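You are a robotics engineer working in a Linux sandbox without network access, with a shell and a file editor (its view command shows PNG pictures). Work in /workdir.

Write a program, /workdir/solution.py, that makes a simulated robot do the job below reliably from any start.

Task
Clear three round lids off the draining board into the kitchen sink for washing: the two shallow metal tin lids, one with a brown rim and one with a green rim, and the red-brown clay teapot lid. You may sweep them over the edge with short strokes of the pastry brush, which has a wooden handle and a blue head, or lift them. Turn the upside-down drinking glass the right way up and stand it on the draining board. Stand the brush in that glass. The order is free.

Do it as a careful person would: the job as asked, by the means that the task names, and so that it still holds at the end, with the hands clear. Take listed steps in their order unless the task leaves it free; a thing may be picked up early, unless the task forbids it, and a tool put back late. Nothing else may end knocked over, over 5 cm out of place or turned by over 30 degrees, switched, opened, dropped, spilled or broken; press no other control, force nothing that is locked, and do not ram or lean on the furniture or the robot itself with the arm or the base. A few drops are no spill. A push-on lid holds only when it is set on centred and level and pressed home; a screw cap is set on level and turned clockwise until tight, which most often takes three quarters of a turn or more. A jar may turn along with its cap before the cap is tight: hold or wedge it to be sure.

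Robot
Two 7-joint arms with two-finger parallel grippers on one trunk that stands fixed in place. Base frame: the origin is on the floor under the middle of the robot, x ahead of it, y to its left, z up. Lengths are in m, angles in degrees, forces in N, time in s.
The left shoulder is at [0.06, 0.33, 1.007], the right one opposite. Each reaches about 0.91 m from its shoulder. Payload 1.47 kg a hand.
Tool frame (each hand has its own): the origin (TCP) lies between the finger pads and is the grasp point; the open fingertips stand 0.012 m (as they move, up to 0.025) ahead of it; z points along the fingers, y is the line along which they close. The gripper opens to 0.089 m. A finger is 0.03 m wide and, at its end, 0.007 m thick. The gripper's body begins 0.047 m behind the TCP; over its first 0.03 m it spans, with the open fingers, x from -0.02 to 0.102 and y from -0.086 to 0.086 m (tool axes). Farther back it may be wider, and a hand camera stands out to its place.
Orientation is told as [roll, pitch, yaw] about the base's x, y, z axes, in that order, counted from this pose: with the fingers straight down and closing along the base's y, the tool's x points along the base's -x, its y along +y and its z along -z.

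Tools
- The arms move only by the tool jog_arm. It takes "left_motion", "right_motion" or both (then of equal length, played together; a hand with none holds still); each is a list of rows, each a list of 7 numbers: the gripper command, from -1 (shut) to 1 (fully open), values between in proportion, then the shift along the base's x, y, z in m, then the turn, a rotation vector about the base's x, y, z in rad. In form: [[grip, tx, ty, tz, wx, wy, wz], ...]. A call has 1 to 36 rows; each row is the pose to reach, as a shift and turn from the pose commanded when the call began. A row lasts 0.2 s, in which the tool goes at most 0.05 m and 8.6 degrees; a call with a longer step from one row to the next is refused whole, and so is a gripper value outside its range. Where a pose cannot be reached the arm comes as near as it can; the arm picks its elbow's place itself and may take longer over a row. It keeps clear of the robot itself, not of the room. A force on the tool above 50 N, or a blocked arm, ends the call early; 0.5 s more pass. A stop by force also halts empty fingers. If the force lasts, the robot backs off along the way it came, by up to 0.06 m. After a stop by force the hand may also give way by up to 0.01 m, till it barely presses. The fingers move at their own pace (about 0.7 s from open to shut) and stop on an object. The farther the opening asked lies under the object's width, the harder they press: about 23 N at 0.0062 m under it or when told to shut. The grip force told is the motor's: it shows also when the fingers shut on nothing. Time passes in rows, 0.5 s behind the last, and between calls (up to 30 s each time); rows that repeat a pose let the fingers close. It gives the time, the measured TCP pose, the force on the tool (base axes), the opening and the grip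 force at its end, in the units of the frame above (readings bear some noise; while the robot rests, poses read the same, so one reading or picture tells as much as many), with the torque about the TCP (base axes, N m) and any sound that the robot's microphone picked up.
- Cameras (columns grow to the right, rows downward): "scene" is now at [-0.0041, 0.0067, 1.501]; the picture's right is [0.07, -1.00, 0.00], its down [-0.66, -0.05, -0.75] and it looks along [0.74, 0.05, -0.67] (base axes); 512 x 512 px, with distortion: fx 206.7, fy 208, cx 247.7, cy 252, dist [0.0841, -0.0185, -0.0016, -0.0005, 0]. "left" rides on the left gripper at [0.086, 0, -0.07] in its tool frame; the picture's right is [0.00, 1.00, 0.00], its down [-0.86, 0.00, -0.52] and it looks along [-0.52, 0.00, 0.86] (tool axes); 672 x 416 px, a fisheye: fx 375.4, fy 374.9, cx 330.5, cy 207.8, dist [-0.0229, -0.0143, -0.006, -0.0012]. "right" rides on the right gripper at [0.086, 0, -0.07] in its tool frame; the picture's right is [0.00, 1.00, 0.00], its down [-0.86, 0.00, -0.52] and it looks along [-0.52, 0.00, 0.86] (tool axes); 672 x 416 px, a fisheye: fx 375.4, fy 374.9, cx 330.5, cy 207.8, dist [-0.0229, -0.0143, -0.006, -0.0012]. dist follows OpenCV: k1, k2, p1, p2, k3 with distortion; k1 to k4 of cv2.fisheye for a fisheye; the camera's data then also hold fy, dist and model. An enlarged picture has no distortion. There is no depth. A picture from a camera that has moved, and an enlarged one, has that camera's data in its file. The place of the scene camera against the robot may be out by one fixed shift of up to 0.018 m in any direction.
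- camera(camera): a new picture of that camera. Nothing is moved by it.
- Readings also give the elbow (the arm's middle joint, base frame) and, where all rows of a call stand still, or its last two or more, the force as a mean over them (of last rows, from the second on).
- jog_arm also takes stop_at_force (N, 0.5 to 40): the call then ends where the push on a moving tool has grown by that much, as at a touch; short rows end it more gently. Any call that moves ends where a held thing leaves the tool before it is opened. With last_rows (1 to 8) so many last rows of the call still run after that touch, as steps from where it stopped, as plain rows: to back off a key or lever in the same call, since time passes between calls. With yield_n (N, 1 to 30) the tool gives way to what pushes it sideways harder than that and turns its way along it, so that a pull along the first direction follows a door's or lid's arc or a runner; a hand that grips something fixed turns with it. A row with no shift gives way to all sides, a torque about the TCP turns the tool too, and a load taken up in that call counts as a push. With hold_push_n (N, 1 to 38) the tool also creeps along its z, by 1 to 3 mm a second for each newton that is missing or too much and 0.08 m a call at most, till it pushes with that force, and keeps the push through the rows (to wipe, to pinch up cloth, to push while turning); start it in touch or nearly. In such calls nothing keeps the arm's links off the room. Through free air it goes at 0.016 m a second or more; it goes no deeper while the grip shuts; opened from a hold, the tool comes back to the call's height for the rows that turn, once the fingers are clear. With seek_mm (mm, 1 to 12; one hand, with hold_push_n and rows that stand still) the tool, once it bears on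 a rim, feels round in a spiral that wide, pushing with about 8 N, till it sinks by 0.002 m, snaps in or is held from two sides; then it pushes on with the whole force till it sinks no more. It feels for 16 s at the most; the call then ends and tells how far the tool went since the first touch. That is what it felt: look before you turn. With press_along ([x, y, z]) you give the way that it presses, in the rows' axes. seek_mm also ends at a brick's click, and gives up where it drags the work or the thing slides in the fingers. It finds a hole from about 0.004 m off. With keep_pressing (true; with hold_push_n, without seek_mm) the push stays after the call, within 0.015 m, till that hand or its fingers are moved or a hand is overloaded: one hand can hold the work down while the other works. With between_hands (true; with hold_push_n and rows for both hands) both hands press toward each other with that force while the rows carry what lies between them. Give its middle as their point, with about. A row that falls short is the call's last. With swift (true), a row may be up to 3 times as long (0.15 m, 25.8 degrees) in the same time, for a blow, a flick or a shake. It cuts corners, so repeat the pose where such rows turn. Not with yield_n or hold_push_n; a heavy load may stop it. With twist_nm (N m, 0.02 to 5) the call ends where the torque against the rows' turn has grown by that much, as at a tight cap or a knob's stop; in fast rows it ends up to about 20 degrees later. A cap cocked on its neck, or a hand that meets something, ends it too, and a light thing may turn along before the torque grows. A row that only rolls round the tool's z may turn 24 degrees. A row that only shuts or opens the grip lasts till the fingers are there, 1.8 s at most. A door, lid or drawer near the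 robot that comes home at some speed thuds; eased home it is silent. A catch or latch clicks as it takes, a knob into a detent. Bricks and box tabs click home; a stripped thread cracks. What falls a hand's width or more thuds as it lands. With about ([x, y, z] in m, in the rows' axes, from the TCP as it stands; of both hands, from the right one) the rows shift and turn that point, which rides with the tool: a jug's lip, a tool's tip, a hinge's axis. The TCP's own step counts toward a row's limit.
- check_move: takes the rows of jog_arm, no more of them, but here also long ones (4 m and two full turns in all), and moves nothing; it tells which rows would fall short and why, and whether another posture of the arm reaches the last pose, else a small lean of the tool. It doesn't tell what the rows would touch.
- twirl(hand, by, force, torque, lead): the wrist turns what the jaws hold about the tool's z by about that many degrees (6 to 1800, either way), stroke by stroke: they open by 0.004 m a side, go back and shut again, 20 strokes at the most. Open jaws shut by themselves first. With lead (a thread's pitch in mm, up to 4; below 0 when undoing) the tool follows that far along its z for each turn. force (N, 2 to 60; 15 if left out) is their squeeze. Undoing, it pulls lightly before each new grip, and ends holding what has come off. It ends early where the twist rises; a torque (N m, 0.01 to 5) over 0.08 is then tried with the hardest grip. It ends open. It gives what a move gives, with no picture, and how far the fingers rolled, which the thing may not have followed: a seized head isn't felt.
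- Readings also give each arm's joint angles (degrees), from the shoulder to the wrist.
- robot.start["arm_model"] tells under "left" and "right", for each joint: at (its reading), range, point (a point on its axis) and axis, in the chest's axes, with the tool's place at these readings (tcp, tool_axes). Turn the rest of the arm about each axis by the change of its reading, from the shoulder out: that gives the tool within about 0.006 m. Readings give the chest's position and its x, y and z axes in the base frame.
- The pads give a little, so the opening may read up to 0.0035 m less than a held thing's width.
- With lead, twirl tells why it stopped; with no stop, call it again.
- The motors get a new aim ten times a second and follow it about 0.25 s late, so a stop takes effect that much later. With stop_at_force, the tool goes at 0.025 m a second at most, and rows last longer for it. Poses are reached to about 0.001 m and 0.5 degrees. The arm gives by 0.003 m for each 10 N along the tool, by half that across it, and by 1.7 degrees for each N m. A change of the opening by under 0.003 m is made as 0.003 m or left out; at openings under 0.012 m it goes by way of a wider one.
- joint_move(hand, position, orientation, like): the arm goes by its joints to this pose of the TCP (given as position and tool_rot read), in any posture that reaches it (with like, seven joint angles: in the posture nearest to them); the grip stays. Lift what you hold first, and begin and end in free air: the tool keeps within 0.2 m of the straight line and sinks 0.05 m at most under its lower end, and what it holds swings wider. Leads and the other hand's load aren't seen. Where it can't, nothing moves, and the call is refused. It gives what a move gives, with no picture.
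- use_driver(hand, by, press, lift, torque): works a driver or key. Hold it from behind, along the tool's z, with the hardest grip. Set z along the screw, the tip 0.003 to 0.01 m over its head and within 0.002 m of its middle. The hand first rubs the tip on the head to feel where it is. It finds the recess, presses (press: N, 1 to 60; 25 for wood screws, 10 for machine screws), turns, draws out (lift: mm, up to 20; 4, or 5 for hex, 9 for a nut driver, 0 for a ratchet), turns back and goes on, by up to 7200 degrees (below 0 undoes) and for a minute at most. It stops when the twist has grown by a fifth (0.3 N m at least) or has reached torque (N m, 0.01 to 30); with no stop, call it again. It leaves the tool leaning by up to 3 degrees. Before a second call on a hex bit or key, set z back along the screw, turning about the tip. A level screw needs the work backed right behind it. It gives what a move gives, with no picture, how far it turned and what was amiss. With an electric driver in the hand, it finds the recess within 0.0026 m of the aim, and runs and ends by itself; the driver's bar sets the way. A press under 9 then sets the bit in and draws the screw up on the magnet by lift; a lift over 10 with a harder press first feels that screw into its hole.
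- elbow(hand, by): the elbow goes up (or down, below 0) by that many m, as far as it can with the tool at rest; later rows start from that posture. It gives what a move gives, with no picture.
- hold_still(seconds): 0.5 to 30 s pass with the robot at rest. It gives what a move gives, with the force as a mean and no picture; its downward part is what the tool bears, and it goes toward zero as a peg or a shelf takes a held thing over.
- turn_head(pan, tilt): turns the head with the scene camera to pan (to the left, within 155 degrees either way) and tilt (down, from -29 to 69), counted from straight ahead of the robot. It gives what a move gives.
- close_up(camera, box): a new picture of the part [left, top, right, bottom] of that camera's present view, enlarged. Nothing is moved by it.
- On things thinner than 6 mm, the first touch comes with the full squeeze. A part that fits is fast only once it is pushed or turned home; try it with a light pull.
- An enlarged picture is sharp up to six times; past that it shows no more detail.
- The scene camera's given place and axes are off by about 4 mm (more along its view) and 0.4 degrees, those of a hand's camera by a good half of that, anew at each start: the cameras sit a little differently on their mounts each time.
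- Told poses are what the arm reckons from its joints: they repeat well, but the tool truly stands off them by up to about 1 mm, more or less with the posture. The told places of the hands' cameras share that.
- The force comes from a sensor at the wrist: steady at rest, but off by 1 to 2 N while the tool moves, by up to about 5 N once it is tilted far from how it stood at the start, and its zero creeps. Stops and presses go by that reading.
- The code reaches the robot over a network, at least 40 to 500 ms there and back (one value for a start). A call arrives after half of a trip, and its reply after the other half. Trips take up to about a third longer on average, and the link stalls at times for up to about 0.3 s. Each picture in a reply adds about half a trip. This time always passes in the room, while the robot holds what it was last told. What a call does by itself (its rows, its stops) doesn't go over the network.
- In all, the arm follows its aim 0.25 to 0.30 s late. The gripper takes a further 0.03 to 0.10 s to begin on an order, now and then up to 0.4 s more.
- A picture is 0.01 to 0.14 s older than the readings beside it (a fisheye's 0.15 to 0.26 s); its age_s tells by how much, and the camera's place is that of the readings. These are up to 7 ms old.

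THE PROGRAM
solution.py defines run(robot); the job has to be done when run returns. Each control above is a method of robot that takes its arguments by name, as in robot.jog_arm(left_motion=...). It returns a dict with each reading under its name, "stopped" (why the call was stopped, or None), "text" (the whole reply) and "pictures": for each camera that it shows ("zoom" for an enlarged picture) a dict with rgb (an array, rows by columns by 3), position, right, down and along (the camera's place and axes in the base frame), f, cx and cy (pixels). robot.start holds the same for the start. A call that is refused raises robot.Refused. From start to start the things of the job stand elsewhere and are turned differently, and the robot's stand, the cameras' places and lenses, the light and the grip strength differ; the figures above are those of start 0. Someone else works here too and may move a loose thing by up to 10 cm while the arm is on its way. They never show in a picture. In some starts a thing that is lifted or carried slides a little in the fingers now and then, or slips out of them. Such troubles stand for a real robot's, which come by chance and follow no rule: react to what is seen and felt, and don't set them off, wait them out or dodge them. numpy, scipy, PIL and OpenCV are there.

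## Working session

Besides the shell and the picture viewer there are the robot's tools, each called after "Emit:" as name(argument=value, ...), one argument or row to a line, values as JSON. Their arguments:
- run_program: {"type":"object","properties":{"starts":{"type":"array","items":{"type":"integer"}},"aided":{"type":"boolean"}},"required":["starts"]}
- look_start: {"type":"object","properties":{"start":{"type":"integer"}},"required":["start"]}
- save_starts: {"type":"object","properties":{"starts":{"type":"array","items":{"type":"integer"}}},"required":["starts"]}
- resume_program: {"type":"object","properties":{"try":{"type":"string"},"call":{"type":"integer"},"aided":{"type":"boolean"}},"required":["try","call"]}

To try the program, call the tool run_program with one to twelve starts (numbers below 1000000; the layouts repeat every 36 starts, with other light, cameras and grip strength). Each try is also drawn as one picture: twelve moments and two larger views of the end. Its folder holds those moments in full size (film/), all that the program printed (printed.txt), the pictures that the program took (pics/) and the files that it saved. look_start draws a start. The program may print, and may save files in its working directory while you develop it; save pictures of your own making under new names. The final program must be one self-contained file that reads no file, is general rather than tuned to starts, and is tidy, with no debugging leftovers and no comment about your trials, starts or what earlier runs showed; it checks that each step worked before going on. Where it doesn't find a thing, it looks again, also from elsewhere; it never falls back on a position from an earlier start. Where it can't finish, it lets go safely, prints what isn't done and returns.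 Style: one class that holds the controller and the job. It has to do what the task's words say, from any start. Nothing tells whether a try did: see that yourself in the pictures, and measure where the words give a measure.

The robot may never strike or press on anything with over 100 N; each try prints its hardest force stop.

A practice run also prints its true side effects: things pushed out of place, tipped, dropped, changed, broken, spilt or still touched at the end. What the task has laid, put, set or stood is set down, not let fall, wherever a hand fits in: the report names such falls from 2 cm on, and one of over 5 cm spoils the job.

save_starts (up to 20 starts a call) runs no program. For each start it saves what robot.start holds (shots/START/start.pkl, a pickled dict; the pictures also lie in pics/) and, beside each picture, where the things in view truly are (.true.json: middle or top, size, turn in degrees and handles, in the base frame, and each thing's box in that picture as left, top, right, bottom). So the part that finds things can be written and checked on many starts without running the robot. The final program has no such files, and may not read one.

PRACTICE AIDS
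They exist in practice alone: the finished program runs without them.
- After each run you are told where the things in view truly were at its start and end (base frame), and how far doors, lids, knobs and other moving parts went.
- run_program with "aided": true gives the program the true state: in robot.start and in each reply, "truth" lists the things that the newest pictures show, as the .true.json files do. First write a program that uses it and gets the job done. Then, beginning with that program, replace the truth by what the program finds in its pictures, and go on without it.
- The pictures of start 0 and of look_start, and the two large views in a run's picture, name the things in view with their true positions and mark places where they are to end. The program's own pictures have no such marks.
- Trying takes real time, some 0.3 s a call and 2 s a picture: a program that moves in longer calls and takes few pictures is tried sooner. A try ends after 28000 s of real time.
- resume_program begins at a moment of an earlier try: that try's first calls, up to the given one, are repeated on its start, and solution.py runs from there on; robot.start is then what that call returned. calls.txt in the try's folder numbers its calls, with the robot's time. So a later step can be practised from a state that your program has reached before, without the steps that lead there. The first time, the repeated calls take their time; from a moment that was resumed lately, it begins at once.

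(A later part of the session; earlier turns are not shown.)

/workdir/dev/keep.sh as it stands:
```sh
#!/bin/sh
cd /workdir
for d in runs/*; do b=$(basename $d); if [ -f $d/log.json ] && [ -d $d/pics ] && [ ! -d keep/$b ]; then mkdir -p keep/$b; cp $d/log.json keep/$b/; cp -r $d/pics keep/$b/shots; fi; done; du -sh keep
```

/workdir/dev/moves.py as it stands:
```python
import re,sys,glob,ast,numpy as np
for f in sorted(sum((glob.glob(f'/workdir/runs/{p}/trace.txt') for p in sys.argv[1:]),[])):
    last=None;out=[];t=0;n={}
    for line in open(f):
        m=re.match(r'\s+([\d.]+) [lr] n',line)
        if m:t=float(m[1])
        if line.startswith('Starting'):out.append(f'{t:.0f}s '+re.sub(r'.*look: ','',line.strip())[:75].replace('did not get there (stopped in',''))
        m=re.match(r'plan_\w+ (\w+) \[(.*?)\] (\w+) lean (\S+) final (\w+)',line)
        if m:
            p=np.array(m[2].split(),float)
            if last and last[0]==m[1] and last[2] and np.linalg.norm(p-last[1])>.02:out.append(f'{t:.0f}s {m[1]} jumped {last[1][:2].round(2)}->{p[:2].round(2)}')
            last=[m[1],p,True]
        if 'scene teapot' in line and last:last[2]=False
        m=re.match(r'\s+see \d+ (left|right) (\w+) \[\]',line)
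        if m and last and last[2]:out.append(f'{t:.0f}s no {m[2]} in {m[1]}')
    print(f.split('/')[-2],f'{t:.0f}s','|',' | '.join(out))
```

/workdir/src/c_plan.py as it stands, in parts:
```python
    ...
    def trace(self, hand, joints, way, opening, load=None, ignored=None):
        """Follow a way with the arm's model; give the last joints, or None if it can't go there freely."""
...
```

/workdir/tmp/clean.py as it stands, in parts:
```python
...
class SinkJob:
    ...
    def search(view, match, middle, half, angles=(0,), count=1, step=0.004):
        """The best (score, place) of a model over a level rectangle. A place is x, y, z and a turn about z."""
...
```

Emit:
run_program(
  starts=[72,73,74,75,76,79,80,82,83,94,95,91],
)

```text
start 72: the program ran to its end; ended at 245 s after 115 calls; force stops 0; side effects: none; picture: runs/018_start72/film.png
truly, at the start (base frame, m): coffee bean tin lid middle [0.581, -0.021, 0.858], turned 58.0 degrees; kitchen sink middle [0.775, -0.37, 0.746], turned -90.0 degrees; ground coffee tin lid middle [0.576, 0.103, 0.858], turned -11.0 degrees; teapot lid middle [0.728, 0.042, 0.867], turned 120.0 degrees; drinking glass middle [0.83, 0.155, 0.902], turned -90.0 degrees; draining board top [0.66, 0.03, 0.852], turned -90.0 degrees; pastry brush middle [0.609, 0.285, 0.857], turned 158.0 degrees
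truly, at the end (base frame, m): coffee bean tin lid middle [0.727, -0.489, 0.689], turned 9.0 degrees; kitchen sink middle [0.775, -0.37, 0.746], turned -90.0 degrees; ground coffee tin lid middle [0.726, -0.374, 0.689], turned -56.0 degrees; teapot lid middle [0.727, -0.257, 0.698], turned 96.0 degrees; drinking glass middle [0.654, 0.028, 0.902], turned -71.0 degrees; draining board top [0.66, 0.03, 0.852], turned -90.0 degrees; pastry brush middle [0.667, -0.004, 0.96], turned 109.0 degrees; kettle lid middle [0.658, 0.719, 0.905], turned to -0.0 degrees (shut 0.0, open 82.0); gas stove knob middle [0.59, 0.412, 0.736], turned to 0.0 degrees (shut 0.0, open 150.0); frying pan middle [0.71, 0.495, 0.843], turned 170.0 degrees
truly, parts that move: kettle lid turns from 0 (shut) to 82 (open) degrees: -0 at the start, -0 to -0 on the way, -0 at the end; gas stove knob turns from 0 (shut) to 150 (open) degrees: 0 at the start, 0 to 0 on the way, 0 at the end; sink unit cutlery drawer slides from 0 (shut) to 389 (open) mm: 0 at the start, 0 to 0 on the way, 0 at the end; cold water tap turns from 0 (shut) to 120 (open) degrees: 0 at the start, 0 to 0 on the way, 0 at the end; microwave door turns from 0 (shut) to 95 (open) degrees: 0 at the start, 0 to 0 on the way, 0 at the end; hot water tap turns from 0 (shut) to 120 (open) degrees: 0 at the start, 0 to 0 on the way, 0 at the end; sink unit cupboard right door turns from 0 (shut) to 100 (open) degrees: 0 at the start, 0 to 0 on the way, 0 at the end; sink unit cupboard left door turns from 0 (shut) to 100 (open) degrees: 0 at the start, 0 to 0 on the way, 0 at the end
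Done: the lids are in the sink and the brush stands in the upright glass.

start 73: the program ran to its end; ended at 267 s after 117 calls; force stops 0; side effects: none; picture: runs/018_start73/film.png
truly, at the start (base frame, m): coffee bean tin lid middle [0.581, 0.033, 0.858], turned 128.0 degrees; kitchen sink middle [0.775, -0.32, 0.746], turned -90.0 degrees; ground coffee tin lid middle [0.583, 0.16, 0.858], turned -105.0 degrees; teapot lid middle [0.725, 0.009, 0.867], turned -117.0 degrees; drinking glass middle [0.83, 0.205, 0.902], turned -90.0 degrees; draining board top [0.66, 0.08, 0.852], turned -90.0 degrees; pastry brush middle [0.718, 0.239, 0.858], turned -68.0 degrees
truly, at the end (base frame, m): coffee bean tin lid middle [0.721, -0.436, 0.689], turned 82.0 degrees; kitchen sink middle [0.775, -0.32, 0.746], turned -90.0 degrees; ground coffee tin lid middle [0.719, -0.207, 0.689], turned -140.0 degrees; teapot lid middle [0.719, -0.322, 0.698], turned -143.0 degrees; drinking glass middle [0.619, 0.038, 0.902], turned -77.0 degrees; draining board top [0.66, 0.08, 0.852], turned -90.0 degrees; pastry brush middle [0.633, 0.008, 0.956], turned 116.0 degrees; gas stove knob middle [0.59, 0.462, 0.736], turned to 0.0 degrees (shut 0.0, open 150.0); frying pan middle [0.71, 0.545, 0.843], turned 170.0 degrees; kettle lid middle [0.658, 0.769, 0.905], turned to -0.0 degrees (shut 0.0, open 82.0)
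truly, parts that move: gas stove knob turns from 0 (shut) to 150 (open) degrees: 0 at the start, 0 to 0 on the way, 0 at the end; kettle lid turns from 0 (shut) to 82 (open) degrees: -0 at the start, -0 to -0 on the way, -0 at the end; sink unit cutlery drawer slides from 0 (shut) to 389 (open) mm: 0 at the start, 0 to 0 on the way, 0 at the end; cold water tap turns from 0 (shut) to 120 (open) degrees: 0 at the start, 0 to 0 on the way, 0 at the end; microwave door turns from 0 (shut) to 95 (open) degrees: 0 at the start, 0 to 0 on the way, 0 at the end; hot water tap turns from 0 (shut) to 120 (open) degrees: 0 at the start, 0 to 0 on the way, 0 at the end; sink unit cupboard right door turns from 0 (shut) to 100 (open) degrees: 0 at the start, 0 to 0 on the way, 0 at the end; sink unit cupboard left door turns from 0 (shut) to 100 (open) degrees: 0 at the start, 0 to 0 on the way, 0 at the end
Done: the lids are in the sink and the brush stands in the upright glass.

start 74: the program ran to its end; ended at 278 s after 115 calls; force stops 0; side effects: none; picture: runs/018_start74/film.png
truly, at the start (base frame, m): coffee bean tin lid middle [0.563, -0.007, 0.858], turned 39.0 degrees; kitchen sink middle [0.775, -0.32, 0.746], turned -90.0 degrees; ground coffee tin lid middle [0.564, 0.142, 0.858], turned -169.0 degrees; teapot lid middle [0.706, 0.021, 0.867], turned -69.0 degrees; drinking glass middle [0.83, 0.205, 0.902], turned -90.0 degrees; draining board top [0.66, 0.08, 0.852], turned -90.0 degrees; pastry brush middle [0.605, 0.299, 0.857], turned -179.0 degrees
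truly, at the end (base frame, m): coffee bean tin lid middle [0.722, -0.441, 0.689], turned -1.0 degrees; kitchen sink middle [0.775, -0.32, 0.746], turned -90.0 degrees; ground coffee tin lid middle [0.723, -0.326, 0.689], turned 148.0 degrees; teapot lid middle [0.723, -0.209, 0.698], turned -87.0 degrees; drinking glass middle [0.651, 0.077, 0.902], turned -68.0 degrees; draining board top [0.66, 0.08, 0.852], turned -90.0 degrees; pastry brush middle [0.665, 0.047, 0.955], turned 116.0 degrees; gas stove knob middle [0.59, 0.462, 0.736], turned to 0.0 degrees (shut 0.0, open 150.0); kettle lid middle [0.658, 0.769, 0.905], turned to -0.0 degrees (shut 0.0, open 82.0); frying pan middle [0.71, 0.545, 0.843], turned 170.0 degrees
truly, parts that move: gas stove knob turns from 0 (shut) to 150 (open) degrees: 0 at the start, 0 to 0 on the way, 0 at the end; kettle lid turns from 0 (shut) to 82 (open) degrees: -0 at the start, -0 to -0 on the way, -0 at the end; sink unit cutlery drawer slides from 0 (shut) to 389 (open) mm: 0 at the start, 0 to 0 on the way, 0 at the end; sink unit cupboard left door turns from 0 (shut) to 100 (open) degrees: 0 at the start, 0 to 0 on the way, 0 at the end; cold water tap turns from 0 (shut) to 120 (open) degrees: 0 at the start, 0 to 0 on the way, 0 at the end; microwave door turns from 0 (shut) to 95 (open) degrees: 0 at the start, 0 to 0 on the way, 0 at the end; hot water tap turns from 0 (shut) to 120 (open) degrees: 0 at the start, 0 to 0 on the way, 0 at the end; sink unit cupboard right door turns from 0 (shut) to 100 (open) degrees: 0 at the start, 0 to 0 on the way, 0 at the end
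Done: the lids are in the sink and the brush stands in the upright glass.

start 75: the program ran to its end; ended at 333 s after 170 calls; force stops 0; side effects: none; picture: runs/018_start75/film.png
truly, at the start (base frame, m): coffee bean tin lid middle [0.642, 0.027, 0.858], turned -157.0 degrees; kitchen sink middle [0.775, -0.32, 0.746], turned -90.0 degrees; ground coffee tin lid middle [0.715, 0.188, 0.858], turned -72.0 degrees; teapot lid middle [0.767, 0.049, 0.867], turned -85.0 degrees; drinking glass middle [0.83, 0.205, 0.902], turned -90.0 degrees; draining board top [0.66, 0.08, 0.852], turned -90.0 degrees; pastry brush middle [0.775, 0.331, 0.857], turned -164.0 degrees
truly, at the end (base frame, m): coffee bean tin lid middle [0.724, -0.44, 0.689], turned 161.0 degrees; kitchen sink middle [0.775, -0.32, 0.746], turned -90.0 degrees; ground coffee tin lid middle [0.724, -0.21, 0.689], turned -122.0 degrees; teapot lid middle [0.721, -0.325, 0.698], turned -125.0 degrees; drinking glass middle [0.647, 0.072, 0.902], turned -74.0 degrees; draining board top [0.66, 0.08, 0.852], turned -90.0 degrees; pastry brush middle [0.661, 0.043, 0.956], turned 116.0 degrees; gas stove knob middle [0.59, 0.462, 0.736], turned to 0.0 degrees (shut 0.0, open 150.0); kettle lid middle [0.658, 0.769, 0.905], turned to -0.0 degrees (shut 0.0, open 82.0); frying pan middle [0.71, 0.545, 0.843], turned 170.0 degrees
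truly, parts that move: gas stove knob turns from 0 (shut) to 150 (open) degrees: 0 at the start, 0 to 0 on the way, 0 at the end; kettle lid turns from 0 (shut) to 82 (open) degrees: -0 at the start, -0 to -0 on the way, -0 at the end; sink unit cutlery drawer slides from 0 (shut) to 389 (open) mm: 0 at the start, 0 to 0 on the way, 0 at the end; cold water tap turns from 0 (shut) to 120 (open) degrees: 0 at the start, 0 to 0 on the way, 0 at the end; microwave door turns from 0 (shut) to 95 (open) degrees: 0 at the start, 0 to 0 on the way, 0 at the end; sink unit cupboard right door turns from 0 (shut) to 100 (open) degrees: 0 at the start, 0 to 0 on the way, 0 at the end; hot water tap turns from 0 (shut) to 120 (open) degrees: 0 at the start, 0 to 0 on the way, 0 at the end; sink unit cupboard left door turns from 0 (shut) to 100 (open) degrees: 0 at the start, 0 to 0 on the way, 0 at the end
Done: the lids are in the sink and the brush stands in the upright glass.

start 76: the program ran to its end; ended at 268 s after 139 calls; force stops 0; side effects: none; picture: runs/018_start76/film.png
truly, at the start (base frame, m): coffee bean tin lid middle [0.574, 0.038, 0.858], turned 134.0 degrees; kitchen sink middle [0.775, -0.32, 0.746], turned -90.0 degrees; ground coffee tin lid middle [0.621, 0.172, 0.858], turned 119.0 degrees; teapot lid middle [0.757, 0.001, 0.867], turned 76.0 degrees; drinking glass middle [0.83, 0.205, 0.902], turned -90.0 degrees; draining board top [0.66, 0.08, 0.852], turned -90.0 degrees; pastry brush middle [0.609, 0.317, 0.858], turned 177.0 degrees
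truly, at the end (base frame, m): coffee bean tin lid middle [0.721, -0.439, 0.689], turned 92.0 degrees; kitchen sink middle [0.775, -0.32, 0.746], turned -90.0 degrees; ground coffee tin lid middle [0.72, -0.208, 0.689], turned 89.0 degrees; teapot lid middle [0.719, -0.324, 0.698], turned 97.0 degrees; drinking glass middle [0.647, 0.076, 0.902], turned -73.0 degrees; draining board top [0.66, 0.08, 0.852], turned -90.0 degrees; pastry brush middle [0.659, 0.044, 0.964], turned 111.0 degrees; gas stove knob middle [0.59, 0.462, 0.736], turned to 0.0 degrees (shut 0.0, open 150.0); kettle lid middle [0.658, 0.769, 0.905], turned to -0.0 degrees (shut 0.0, open 82.0); frying pan middle [0.71, 0.545, 0.843], turned 170.0 degrees
truly, parts that move: gas stove knob turns from 0 (shut) to 150 (open) degrees: 0 at the start, 0 to 0 on the way, 0 at the end; kettle lid turns from 0 (shut) to 82 (open) degrees: -0 at the start, -0 to -0 on the way, -0 at the end; sink unit cutlery drawer slides from 0 (shut) to 389 (open) mm: 0 at the start, 0 to 0 on the way, 0 at the end; cold water tap turns from 0 (shut) to 120 (open) degrees: 0 at the start, 0 to 0 on the way, 0 at the end; microwave door turns from 0 (shut) to 95 (open) degrees: 0 at the start, 0 to 0 on the way, 0 at the end; hot water tap turns from 0 (shut) to 120 (open) degrees: 0 at the start, 0 to 0 on the way, 0 at the end; sink unit cupboard right door turns from 0 (shut) to 100 (open) degrees: 0 at the start, 0 to 0 on the way, 0 at the end; sink unit cupboard left door turns from 0 (shut) to 100 (open) degrees: 0 at the start, 0 to 0 on the way, 0 at the end
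Starting again from a new look: the fingers met something above the tin lid.
Starting again from a new look: the right hand no longer holds the tin lid.
Done: the lids are in the sink and the brush stands in the upright glass.

start 79: the program ran to its end; ended at 306 s after 161 calls; force stops 0; side effects: none; picture: runs/018_start79/film.png
truly, at the start (base frame, m): coffee bean tin lid middle [0.616, 0.043, 0.858], turned -74.0 degrees; kitchen sink middle [0.775, -0.27, 0.746], turned -90.0 degrees; ground coffee tin lid middle [0.703, 0.239, 0.858], turned 31.0 degrees; teapot lid middle [0.584, 0.188, 0.867], turned -170.0 degrees; drinking glass middle [0.83, 0.255, 0.902], turned -90.0 degrees; draining board top [0.66, 0.13, 0.852], turned -90.0 degrees; pastry brush middle [0.605, 0.362, 0.858], turned 171.0 degrees
truly, at the end (base frame, m): coffee bean tin lid middle [0.722, -0.27, 0.689], turned -108.0 degrees; kitchen sink middle [0.775, -0.27, 0.746], turned -90.0 degrees; ground coffee tin lid middle [0.72, -0.155, 0.689], turned -10.0 degrees; teapot lid middle [0.721, -0.385, 0.698], turned 140.0 degrees; drinking glass middle [0.649, 0.131, 0.902], turned -66.0 degrees; draining board top [0.66, 0.13, 0.852], turned -90.0 degrees; pastry brush middle [0.662, 0.101, 0.955], turned 112.0 degrees; microwave door middle [0.631, -0.822, 1.046], turned to 0.0 degrees (shut 0.0, open 95.0); gas stove knob middle [0.59, 0.512, 0.736], turned to 0.0 degrees (shut 0.0, open 150.0)
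truly, parts that move: gas stove knob turns from 0 (shut) to 150 (open) degrees: 0 at the start, 0 to 0 on the way, 0 at the end; microwave door turns from 0 (shut) to 95 (open) degrees: 0 at the start, 0 to 0 on the way, 0 at the end; sink unit cutlery drawer slides from 0 (shut) to 389 (open) mm: 0 at the start, 0 to 0 on the way, 0 at the end; cold water tap turns from 0 (shut) to 120 (open) degrees: 0 at the start, 0 to 0 on the way, 0 at the end; hot water tap turns from 0 (shut) to 120 (open) degrees: 0 at the start, 0 to 0 on the way, 0 at the end; sink unit cupboard right door turns from 0 (shut) to 100 (open) degrees: 0 at the start, 0 to 0 on the way, 0 at the end; sink unit cupboard left door turns from 0 (shut) to 100 (open) degrees: 0 at the start, 0 to 0 on the way, 0 at the end; gas cock turns from 0 (shut) to 90 (open) degrees: 0 at the start, 0 to 0 on the way, 0 at the end
Starting again from a new look: the right hand no longer holds the tin lid.
Starting again from a new look: the right hand no longer holds the tin lid.
Done: the lids are in the sink and the brush stands in the upright glass.

start 80: the program ran to its end; ended at 265 s after 132 calls; force stops 0; side effects: none; picture: runs/018_start80/film.png
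truly, at the start (base frame, m): coffee bean tin lid middle [0.558, 0.023, 0.858], turned 177.0 degrees; kitchen sink middle [0.775, -0.32, 0.746], turned -90.0 degrees; ground coffee tin lid middle [0.556, 0.163, 0.858], turned 177.0 degrees; teapot lid middle [0.733, 0.034, 0.867], turned 156.0 degrees; drinking glass middle [0.83, 0.205, 0.902], turned -90.0 degrees; draining board top [0.66, 0.08, 0.852], turned -90.0 degrees; pastry brush middle [0.723, 0.222, 0.858], turned 77.0 degrees
truly, at the end (base frame, m): coffee bean tin lid middle [0.725, -0.44, 0.689], turned 129.0 degrees; kitchen sink middle [0.775, -0.32, 0.746], turned -90.0 degrees; ground coffee tin lid middle [0.726, -0.324, 0.689], turned 132.0 degrees; teapot lid middle [0.725, -0.209, 0.698], turned 138.0 degrees; drinking glass middle [0.634, 0.04, 0.902], turned -69.0 degrees; draining board top [0.66, 0.08, 0.852], turned -90.0 degrees; pastry brush middle [0.651, 0.008, 0.962], turned 112.0 degrees; gas stove knob middle [0.59, 0.462, 0.736], turned to 0.0 degrees (shut 0.0, open 150.0); kettle lid middle [0.658, 0.769, 0.905], turned to -0.0 degrees (shut 0.0, open 82.0); frying pan middle [0.71, 0.545, 0.843], turned 170.0 degrees
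truly, parts that move: gas stove knob turns from 0 (shut) to 150 (open) degrees: 0 at the start, 0 to 0 on the way, 0 at the end; kettle lid turns from 0 (shut) to 82 (open) degrees: -0 at the start, -0 to -0 on the way, -0 at the end; sink unit cutlery drawer slides from 0 (shut) to 389 (open) mm: 0 at the start, 0 to 0 on the way, 0 at the end; sink unit cupboard left door turns from 0 (shut) to 100 (open) degrees: 0 at the start, 0 to 0 on the way, 0 at the end; cold water tap turns from 0 (shut) to 120 (open) degrees: 0 at the start, 0 to 0 on the way, 0 at the end; microwave door turns from 0 (shut) to 95 (open) degrees: 0 at the start, 0 to 0 on the way, 0 at the end; hot water tap turns from 0 (shut) to 120 (open) degrees: 0 at the start, 0 to 0 on the way, 0 at the end; sink unit cupboard right door turns from 0 (shut) to 100 (open) degrees: 0 at the start, 0 to 0 on the way, 0 at the end
Done: the lids are in the sink and the brush stands in the upright glass.

start 82: the program ran to its end; ended at 242 s after 116 calls; force stops 0; side effects: none; picture: runs/018_start82/film.png
truly, at the start (base frame, m): coffee bean tin lid middle [0.566, 0.02, 0.858], turned -99.0 degrees; kitchen sink middle [0.775, -0.32, 0.746], turned -90.0 degrees; ground coffee tin lid middle [0.688, 0.126, 0.858], turned 30.0 degrees; teapot lid middle [0.708, -0.012, 0.867], turned 146.0 degrees; drinking glass middle [0.83, 0.205, 0.902], turned -90.0 degrees; draining board top [0.66, 0.08, 0.852], turned -90.0 degrees; pastry brush middle [0.595, 0.334, 0.857], turned -168.0 degrees
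truly, at the end (base frame, m): coffee bean tin lid middle [0.727, -0.444, 0.689], turned -147.0 degrees; kitchen sink middle [0.775, -0.32, 0.746], turned -90.0 degrees; ground coffee tin lid middle [0.717, -0.229, 0.689], turned 77.0 degrees; teapot lid middle [0.727, -0.328, 0.698], turned 164.0 degrees; drinking glass middle [0.657, 0.072, 0.902], turned -67.0 degrees; draining board top [0.66, 0.08, 0.852], turned -90.0 degrees; pastry brush middle [0.674, 0.044, 0.956], turned 120.0 degrees; gas stove knob middle [0.59, 0.462, 0.736], turned to 0.0 degrees (shut 0.0, open 150.0); kettle lid middle [0.658, 0.769, 0.905], turned to -0.0 degrees (shut 0.0, open 82.0); frying pan middle [0.71, 0.545, 0.843], turned 170.0 degrees
truly, parts that move: gas stove knob turns from 0 (shut) to 150 (open) degrees: 0 at the start, 0 to 0 on the way, 0 at the end; kettle lid turns from 0 (shut) to 82 (open) degrees: -0 at the start, -0 to -0 on the way, -0 at the end; sink unit cutlery drawer slides from 0 (shut) to 389 (open) mm: 0 at the start, 0 to 0 on the way, 0 at the end; sink unit cupboard left door turns from 0 (shut) to 100 (open) degrees: 0 at the start, 0 to 0 on the way, 0 at the end; cold water tap turns from 0 (shut) to 120 (open) degrees: 0 at the start, 0 to 0 on the way, 0 at the end; microwave door turns from 0 (shut) to 95 (open) degrees: 0 at the start, 0 to 0 on the way, 0 at the end; hot water tap turns from 0 (shut) to 120 (open) degrees: 0 at the start, 0 to 0 on the way, 0 at the end; sink unit cupboard right door turns from 0 (shut) to 100 (open) degrees: 0 at the start, 0 to 0 on the way, 0 at the end
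Done: the lids are in the sink and the brush stands in the upright glass.

start 83: the program ran to its end; ended at 347 s after 162 calls; force stops 0; side effects: none; picture: runs/018_start83/film.png
truly, at the start (base frame, m): coffee bean tin lid middle [0.574, -0.009, 0.858], turned 28.0 degrees; kitchen sink middle [0.775, -0.32, 0.746], turned -90.0 degrees; ground coffee tin lid middle [0.554, 0.177, 0.858], turned 176.0 degrees; teapot lid middle [0.7, -0.01, 0.867], turned 1.0 degrees; drinking glass middle [0.83, 0.205, 0.902], turned -90.0 degrees; draining board top [0.66, 0.08, 0.852], turned -90.0 degrees; pastry brush middle [0.693, 0.195, 0.858], turned 127.0 degrees
truly, at the end (base frame, m): coffee bean tin lid middle [0.722, -0.436, 0.689], turned -14.0 degrees; kitchen sink middle [0.775, -0.32, 0.746], turned -90.0 degrees; ground coffee tin lid middle [0.715, -0.207, 0.689], turned 135.0 degrees; teapot lid middle [0.72, -0.324, 0.698], turned 20.0 degrees; drinking glass middle [0.621, 0.038, 0.902], turned -76.0 degrees; draining board top [0.66, 0.08, 0.852], turned -90.0 degrees; pastry brush middle [0.634, 0.006, 0.962], turned 113.0 degrees; gas stove knob middle [0.59, 0.462, 0.736], turned to 0.0 degrees (shut 0.0, open 150.0); kettle lid middle [0.658, 0.769, 0.905], turned to -0.0 degrees (shut 0.0, open 82.0); frying pan middle [0.71, 0.545, 0.843], turned 170.0 degrees
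truly, parts that move: gas stove knob turns from 0 (shut) to 150 (open) degrees: 0 at the start, 0 to 0 on the way, 0 at the end; kettle lid turns from 0 (shut) to 82 (open) degrees: -0 at the start, -0 to -0 on the way, -0 at the end; sink unit cutlery drawer slides from 0 (shut) to 389 (open) mm: 0 at the start, 0 to 0 on the way, 0 at the end; sink unit cupboard left door turns from 0 (shut) to 100 (open) degrees: 0 at the start, 0 to 0 on the way, 0 at the end; cold water tap turns from 0 (shut) to 120 (open) degrees: 0 at the start, 0 to 0 on the way, 0 at the end; microwave door turns from 0 (shut) to 95 (open) degrees: 0 at the start, 0 to 0 on the way, 0 at the end; hot water tap turns from 0 (shut) to 120 (open) degrees: 0 at the start, 0 to 0 on the way, 0 at the end; sink unit cupboard right door turns from 0 (shut) to 100 (open) degrees: 0 at the start, 0 to 0 on the way, 0 at the end
Starting again from a new look: the right hand missed the tin lid.
Starting again from a new look: the left hand no longer holds the brush.
Done: the lids are in the sink and the brush stands in the upright glass.

start 94: the program ran to its end; ended at 265 s after 133 calls; force stops 0; side effects: none; picture: runs/018_start94/film.png
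truly, at the start (base frame, m): coffee bean tin lid middle [0.556, -0.037, 0.858], turned 84.0 degrees; kitchen sink middle [0.775, -0.37, 0.746], turned -90.0 degrees; ground coffee tin lid middle [0.622, 0.131, 0.858], turned -51.0 degrees; teapot lid middle [0.708, -0.034, 0.867], turned 83.0 degrees; drinking glass middle [0.83, 0.155, 0.902], turned -90.0 degrees; draining board top [0.66, 0.03, 0.852], turned -90.0 degrees; pastry brush middle [0.784, 0.31, 0.856], turned -178.0 degrees
truly, at the end (base frame, m): coffee bean tin lid middle [0.724, -0.485, 0.689], turned 35.0 degrees; kitchen sink middle [0.775, -0.37, 0.746], turned -90.0 degrees; ground coffee tin lid middle [0.713, -0.269, 0.689], turned -15.0 degrees; teapot lid middle [0.721, -0.373, 0.698], turned 99.0 degrees; drinking glass middle [0.649, 0.031, 0.902], turned -72.0 degrees; draining board top [0.66, 0.03, 0.852], turned -90.0 degrees; pastry brush middle [0.665, 0.002, 0.956], turned 119.0 degrees; kettle lid middle [0.658, 0.719, 0.905], turned to -0.0 degrees (shut 0.0, open 82.0); gas stove knob middle [0.59, 0.412, 0.736], turned to 0.0 degrees (shut 0.0, open 150.0); frying pan middle [0.71, 0.495, 0.843], turned 170.0 degrees
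truly, parts that move: kettle lid turns from 0 (shut) to 82 (open) degrees: -0 at the start, -0 to -0 on the way, -0 at the end; gas stove knob turns from 0 (shut) to 150 (open) degrees: 0 at the start, 0 to 0 on the way, 0 at the end; sink unit cutlery drawer slides from 0 (shut) to 389 (open) mm: 0 at the start, 0 to 0 on the way, 0 at the end; sink unit cupboard left door turns from 0 (shut) to 100 (open) degrees: 0 at the start, 0 to 0 on the way, 0 at the end; cold water tap turns from 0 (shut) to 120 (open) degrees: 0 at the start, 0 to 0 on the way, 0 at the end; microwave door turns from 0 (shut) to 95 (open) degrees: 0 at the start, 0 to 0 on the way, 0 at the end; hot water tap turns from 0 (shut) to 120 (open) degrees: 0 at the start, 0 to 0 on the way, 0 at the end; sink unit cupboard right door turns from 0 (shut) to 100 (open) degrees: 0 at the start, 0 to 0 on the way, 0 at the end
Done: the lids are in the sink and the brush stands in the upright glass.

start 95: the program ran to its end; ended at 317 s after 140 calls; force stops 0; side effects: none; picture: runs/018_start95/film.png
truly, at the start (base frame, m): coffee bean tin lid middle [0.624, 0.037, 0.858], turned -75.0 degrees; kitchen sink middle [0.775, -0.32, 0.746], turned -90.0 degrees; ground coffee tin lid middle [0.571, 0.181, 0.858], turned 90.0 degrees; teapot lid middle [0.75, 0.09, 0.867], turned -110.0 degrees; drinking glass middle [0.83, 0.205, 0.902], turned -90.0 degrees; draining board top [0.66, 0.08, 0.852], turned -90.0 degrees; pastry brush middle [0.635, 0.346, 0.857], turned -166.0 degrees
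truly, at the end (base frame, m): coffee bean tin lid middle [0.72, -0.439, 0.689], turned -118.0 degrees; kitchen sink middle [0.775, -0.32, 0.746], turned -90.0 degrees; ground coffee tin lid middle [0.707, -0.312, 0.689], turned 24.0 degrees; teapot lid middle [0.722, -0.208, 0.698], turned -142.0 degrees; drinking glass middle [0.646, 0.075, 0.902], turned -68.0 degrees; draining board top [0.66, 0.08, 0.852], turned -90.0 degrees; pastry brush middle [0.657, 0.044, 0.955], turned 110.0 degrees; gas stove knob middle [0.59, 0.462, 0.736], turned to 0.0 degrees (shut 0.0, open 150.0); kettle lid middle [0.658, 0.769, 0.905], turned to -0.0 degrees (shut 0.0, open 82.0); frying pan middle [0.71, 0.545, 0.843], turned 170.0 degrees
truly, parts that move: gas stove knob turns from 0 (shut) to 150 (open) degrees: 0 at the start, 0 to 0 on the way, 0 at the end; kettle lid turns from 0 (shut) to 82 (open) degrees: -0 at the start, -0 to -0 on the way, -0 at the end; sink unit cutlery drawer slides from 0 (shut) to 389 (open) mm: 0 at the start, 0 to 0 on the way, 0 at the end; cold water tap turns from 0 (shut) to 120 (open) degrees: 0 at the start, 0 to 0 on the way, 0 at the end; microwave door turns from 0 (shut) to 95 (open) degrees: 0 at the start, 0 to 0 on the way, 0 at the end; hot water tap turns from 0 (shut) to 120 (open) degrees: 0 at the start, 0 to 0 on the way, 0 at the end; sink unit cupboard right door turns from 0 (shut) to 100 (open) degrees: 0 at the start, 0 to 0 on the way, 0 at the end; sink unit cupboard left door turns from 0 (shut) to 100 (open) degrees: 0 at the start, 0 to 0 on the way, 0 at the end
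Done: the lids are in the sink and the brush stands in the upright glass.

start 91: the program ran to its end; ended at 313 s after 151 calls; force stops 0; side effects: none; picture: runs/018_start91/film.png
truly, at the start (base frame, m): coffee bean tin lid middle [0.617, 0.061, 0.858], turned 142.0 degrees; kitchen sink middle [0.775, -0.27, 0.746], turned -90.0 degrees; ground coffee tin lid middle [0.558, 0.201, 0.858], turned 104.0 degrees; teapot lid middle [0.732, 0.068, 0.867], turned -2.0 degrees; drinking glass middle [0.83, 0.255, 0.902], turned -90.0 degrees; draining board top [0.66, 0.13, 0.852], turned -90.0 degrees; pastry brush middle [0.739, 0.248, 0.858], turned 81.0 degrees
truly, at the end (base frame, m): coffee bean tin lid middle [0.726, -0.389, 0.689], turned 100.0 degrees; kitchen sink middle [0.775, -0.27, 0.746], turned -90.0 degrees; ground coffee tin lid middle [0.72, -0.268, 0.689], turned 27.0 degrees; teapot lid middle [0.722, -0.158, 0.698], turned -26.0 degrees; drinking glass middle [0.628, 0.088, 0.902], turned -54.0 degrees; draining board top [0.66, 0.13, 0.852], turned -90.0 degrees; pastry brush middle [0.642, 0.056, 0.961], turned 110.0 degrees; microwave door middle [0.631, -0.822, 1.046], turned to 0.0 degrees (shut 0.0, open 95.0); gas stove knob middle [0.59, 0.512, 0.736], turned to 0.0 degrees (shut 0.0, open 150.0)
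truly, parts that move: gas stove knob turns from 0 (shut) to 150 (open) degrees: 0 at the start, 0 to 0 on the way, 0 at the end; microwave door turns from 0 (shut) to 95 (open) degrees: 0 at the start, 0 to 0 on the way, 0 at the end; sink unit cutlery drawer slides from 0 (shut) to 389 (open) mm: 0 at the start, 0 to 0 on the way, 0 at the end; cold water tap turns from 0 (shut) to 120 (open) degrees: 0 at the start, 0 to 0 on the way, 0 at the end; hot water tap turns from 0 (shut) to 120 (open) degrees: 0 at the start, 0 to 0 on the way, 0 at the end; sink unit cupboard right door turns from 0 (shut) to 100 (open) degrees: 0 at the start, 0 to 0 on the way, 0 at the end; sink unit cupboard left door turns from 0 (shut) to 100 (open) degrees: 0 at the start, 0 to 0 on the way, 0 at the end; gas cock turns from 0 (shut) to 90 (open) degrees: 0 at the start, 0 to 0 on the way, 0 at the end
Done: the lids are in the sink and the brush stands in the upright glass.
```

```bash
cd /workdir && sh dev/keep.sh && python dev/moves.py '018*' && python - <<'EOF'
import re,glob,numpy as np
for f in sorted(glob.glob('runs/018*/trace.txt')):
    t=0;closed=None;out=[];w0=None
    for line in open(f):
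        m=re.match(r'\s+([\d.]+) ([lr]) n(\d+) \[(.*?)\].* w([\d.]+) ',line)
        if m:
            t=float(m[1]);w=float(m[5]);p=np.array(m[4].split(','),float)
            if m[3]=='2' and w0 is not None and w<w0-.004: closed=(t,p,w)
            if 'held thing left' in line: out.append(f'slip {t-closed[0]:.1f}s n{m[3]} {re.search("row .?.",line)[0]} d {(p-closed[1]).round(3)} w {closed[2]}')
            w0=w
    if out:print(f,out)
EOF
```

```text
314M	keep
018_start72 241s | 
018_start73 262s | 
018_start74 274s | 
018_start75 330s | 
018_start76 265s | 26s the fingers met something above the tin lid. | 116s the right hand no longer holds the tin lid.
018_start79 303s | 30s the right hand no longer holds the tin lid. | 50s the right hand no longer holds the tin lid.
018_start80 262s | 
018_start82 239s | 
018_start83 343s | 102s no tin in right | 123s the right hand missed the tin lid. | 292s the left hand no longer holds the brush.
018_start91 310s | 
018_start94 262s | 
018_start95 313s | 
runs/018_start76/trace.txt ['slip 1.8s n20 row 1  d [ 0.    -0.003  0.047] w 0.0028']
runs/018_start79/trace.txt ['slip 1.2s n3 row 3  d [-0.     0.001  0.05 ] w 0.0026', 'slip 1.3s n3 row 3  d [ 0.    -0.001  0.049] w 0.0026']
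runs/018_start83/trace.txt ['slip 3.0s n4 row 4  d [0.    0.002 0.116] w 0.017']
```

```bash
cd /workdir && grep -B8 "held thing left" runs/018_start79/trace.txt | cut -c1-150; echo; grep -B8 -A9 "held thing left" runs/018_start83/trace.txt | cut -c1-150; echo; grep -B5 -A8 "met something" runs/018_start76/trace.txt | cut -c1-150
```

```text
    21.3 r n19 [0.6419, 0.0133, 0.9455] [-0.1, 0.2, -146.4] F[-0.2, -0.1, -0.2] T[0.0, -0.04, -0.01] w0.03 q[20, 48, 22, 53, -16, 82, 4]   
   see 5 right tin [([0.621, 0.043, 0.852], [0.0])] [0.63, 0.09]
plan_lid tin [0.6206 0.0431 0.852 ] right lean 0 final sink napp 1 nway 3 0.1s
    22.4 r n1 [0.642, 0.0111, 0.9452] [0.1, -0.4, -146.5] F[0.0, 0.1, 0.2] T[-0.02, -0.01, 0.01] w0.03 q[20, 49, 22, 51, -16, 83, 3]   
    23.7 r n3 [0.6423, 0.0109, 0.9112] [-0.1, 0.3, -146.0] F[0.0, 0.1, -0.1] T[-0.02, 0.01, 0.01] w0.03 q[18, 48, 22, 59, -16, 76, 3]   
    27.0 r n12 [0.6417, 0.0114, 0.8804] [-0.2, 0.2, -146.5] F[0.0, -0.2, 0.7] T[0.0, 0.01, 0.0] w0.03 q[18, 48, 21, 63, -16, 71, 4] stopped in row 12 
    27.8 r n1 [0.6418, 0.0106, 0.8811] [0.3, 0.0, -146.4] F[0.0, 0.0, -0.1] T[-0.01, -0.01, 0.0] w0.03 q[18, 48, 21, 62, -17, 72, 4]   
    29.2 r n2 [0.642, 0.0106, 0.881] [0.1, -0.5, -146.5] F[-0.3, -0.1, -0.1] T[0.01, -0.05, 0.0] w0.0026 q[19, 49, 21, 61, -16, 73, 4]   
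    30.4 r n3 [0.6418, 0.0115, 0.9308] [0.3, -0.1, -145.9] F[-0.1, -0.3, -0.4] T[0.05, -0.02, 0.0] w0.0 q[20, 48, 21, 56, -16, 79, 3] stopped in row 3
--
    41.5 r n19 [0.647, 0.0116, 0.9452] [0.3, 0.0, -146.8] F[-0.1, 0.2, -0.1] T[-0.03, 0.0, 0.0] w0.03 q[21, 50, 20, 50, -16, 83, 3]   
   see 7 right tin [([0.624, 0.041, 0.852], [0.0])] [0.6, 0.14]
plan_lid tin [0.6235 0.0411 0.852 ] right lean 0 final sink napp 1 nway 3 0.1s
    42.5 r n1 [0.6453, 0.0094, 0.9458] [0.0, -0.4, -146.8] F[-0.2, 0.0, -0.4] T[-0.01, -0.03, -0.01] w0.03 q[20, 49, 20, 50, -16, 83, 3]   
    43.7 r n3 [0.6452, 0.0081, 0.9109] [-0.2, 0.2, -146.3] F[-0.2, 0.1, 0.1] T[-0.02, -0.03, 0.0] w0.03 q[19, 48, 21, 58, -15, 76, 3]   
    46.9 r n12 [0.6452, 0.0093, 0.8804] [-0.3, 0.2, -146.7] F[0.1, 0.1, 0.7] T[0.0, 0.02, 0.01] w0.03 q[17, 49, 22, 62, -17, 72, 5] stopped in row 12 
    47.7 r n1 [0.644, 0.0093, 0.8812] [0.2, -0.1, -146.8] F[0.0, 0.0, -0.2] T[-0.01, 0.01, 0.0] w0.03 q[18, 49, 22, 62, -18, 72, 5]   
    49.1 r n2 [0.644, 0.0093, 0.8813] [0.2, -0.1, -146.8] F[0.1, -0.1, -0.1] T[0.0, 0.0, 0.0] w0.0026 q[18, 49, 22, 62, -18, 72, 5]   
    50.4 r n3 [0.6443, 0.0084, 0.9304] [0.2, -0.1, -146.8] F[-0.2, 0.1, -0.2] T[-0.01, -0.03, 0.0] w0.0 q[19, 48, 22, 55, -17, 80, 4] stopped in row 3

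   see 21 left brush [([0.65, 0.278, 0.852], [-1.0, -0.01, 0.0])] [0.77, 0.37]
plan_brush brush [0.65   0.2783 0.852 ] left lean 0 final glass napp 1 nway 5 0.0s
   281.9 l n1 [0.7055, 0.2788, 0.9405] [-0.3, 0.1, -179.7] F[0.1, -0.1, -0.7] T[0.01, 0.02, 0.0] w0.0418 q[-1, 38, 9, 68, -6, 74, 8]   
   283.3 l n3 [0.7043, 0.2794, 0.9059] [0.3, -0.3, -179.7] F[0.1, 0.0, 0.1] T[0.0, 0.01, 0.01] w0.0415 q[-2, 39, 9, 72, -6, 70, 8]   
   286.7 l n12 [0.7053, 0.2794, 0.8749] [-0.4, 0.1, -179.2] F[-0.1, 1.3, -0.5] T[0.08, 0.02, -0.02] w0.0415 q[-1, 40, 9, 75, -7, 65, 9] stopped in row
   287.7 l n1 [0.7045, 0.2777, 0.8784] [0.1, 0.2, -179.7] F[0.4, -0.1, -0.1] T[0.01, 0.06, 0.0] w0.0418 q[-2, 40, 9, 76, -6, 65, 8]   
   289.3 l n2 [0.7045, 0.2776, 0.8784] [0.1, 0.2, -179.7] F[0.6, -0.3, -0.3] T[0.06, 0.08, 0.0] w0.017 q[-2, 40, 9, 76, -6, 65, 8]   
   290.9 l n3 [0.7048, 0.2789, 0.9265] [0.2, -0.2, -179.7] F[0.5, -0.2, -0.8] T[0.04, 0.05, 0.0] w0.017 q[-2, 38, 9, 70, -6, 72, 8]   
   292.3 l n4 [0.7045, 0.2793, 0.994] [0.2, 0.2, -179.2] F[0.4, -0.3, -0.3] T[0.06, 0.08, -0.01] w0.0 q[-1, 38, 9, 60, -5, 83, 8] stopped in row 4 (le
Starting again from a new look: the left hand no longer holds the brush.
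   293.9 l n2 [0.7045, 0.2793, 0.9939] [0.2, 0.1, -179.2] F[0.2, -0.2, -0.4] T[0.02, 0.03, 0.01] w0.0418 q[-1, 38, 9, 60, -5, 83, 8]   
   295.4 l n3 [0.654, 0.2836, 1.0493] [0.2, 0.2, -179.2] F[0.1, -0.2, -0.3] T[0.03, 0.02, 0.0] w0.0418 q[-2, 25, 9, 70, -4, 84, 8]   
   see 22 scene teapot [] [0.1]
   see 22 scene tin [] [0.11, 0.08]
   see 22 scene glass [([0.622, 0.037, 0.852], [0.0, 0.0, 1.0])] [0.9]
   see 22 scene brush [([0.673, 0.286, 0.852], [-1.0, 0.08, 0.0])] [0.77, 0.25]
plan_brush brush [0.673  0.2861 0.852 ] left lean 0 final board napp 1 nway 3 0.1s
   303.6 l n13 [0.7027, 0.2853, 0.941] [0.0, 0.2, 175.6] F[0.5, -0.2, -0.7] T[0.02, 0.08, 0.0] w0.0418 q[-2, 37, 8, 70, -5, 73, 2]   

   see 5 right tin [([0.575, 0.041, 0.852], [0.0])] [0.86, 0.11]
plan_lid tin [0.5746 0.0405 0.852 ] right lean 0 final sink napp 1 nway 3 0.1s
    22.4 r n1 [0.5969, 0.0092, 0.946] [0.2, 0.2, -144.1] F[-0.6, -0.2, 0.2] T[0.03, -0.08, 0.0] w0.0297 q[16, 36, 25, 73, -15, 74, 4]   
    23.6 r n3 [0.5974, 0.0083, 0.91] [0.2, 0.1, -144.2] F[0.0, -0.2, -0.1] T[0.03, 0.0, -0.01] w0.0297 q[16, 38, 24, 77, -16, 69, 5]   
    26.2 r n12 [0.5976, 0.0097, 0.8891] [-0.1, -0.3, -144.2] F[0.0, -0.1, 0.3] T[0.01, -0.02, -0.01] w0.0297 q[16, 39, 24, 78, -16, 67, 5] stopped in 
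Starting again from a new look: the fingers met something above the tin lid.
    27.6 r n4 [0.5972, 0.0095, 0.9899] [-0.1, -0.3, -144.2] F[-0.1, 0.1, 0.0] T[0.0, -0.01, -0.01] w0.0297 q[18, 37, 24, 65, -14, 82, 4]   
    28.8 r n3 [0.5549, -0.0171, 1.0499] [-0.1, -0.2, -144.2] F[0.0, -0.1, -0.7] T[0.03, 0.0, 0.0] w0.0297 q[14, 24, 26, 73, -10, 85, 2]   
   see 6 scene teapot [([0.755, -0.001, 0.852], [0.0])] [0.69]
   see 6 scene tin [([0.627, 0.042, 0.852], [0.0]), ([0.619, 0.17, 0.852], [0.0])] [0.96, 0.87]
   see 6 scene glass [([0.829, 0.206, 0.852], [-0.0, -0.0, -1.0])] [0.48, 0.72]
   see 6 scene brush [([0.613, 0.314, 0.852], [-1.0, 0.06, 0.0])] [0.8, 0.41]
plan_lid tin [0.6266 0.0421 0.852 ] right lean 0 final sink napp 1 nway 3 0.1s
    36.0 r n19 [0.6481, 0.0105, 0.9443] [0.1, 0.0, -147.0] F[0.1, -0.2, -0.1] T[0.05, 0.01, 0.0] w0.0297 q[20, 50, 21, 50, -16, 83, 3]   
```

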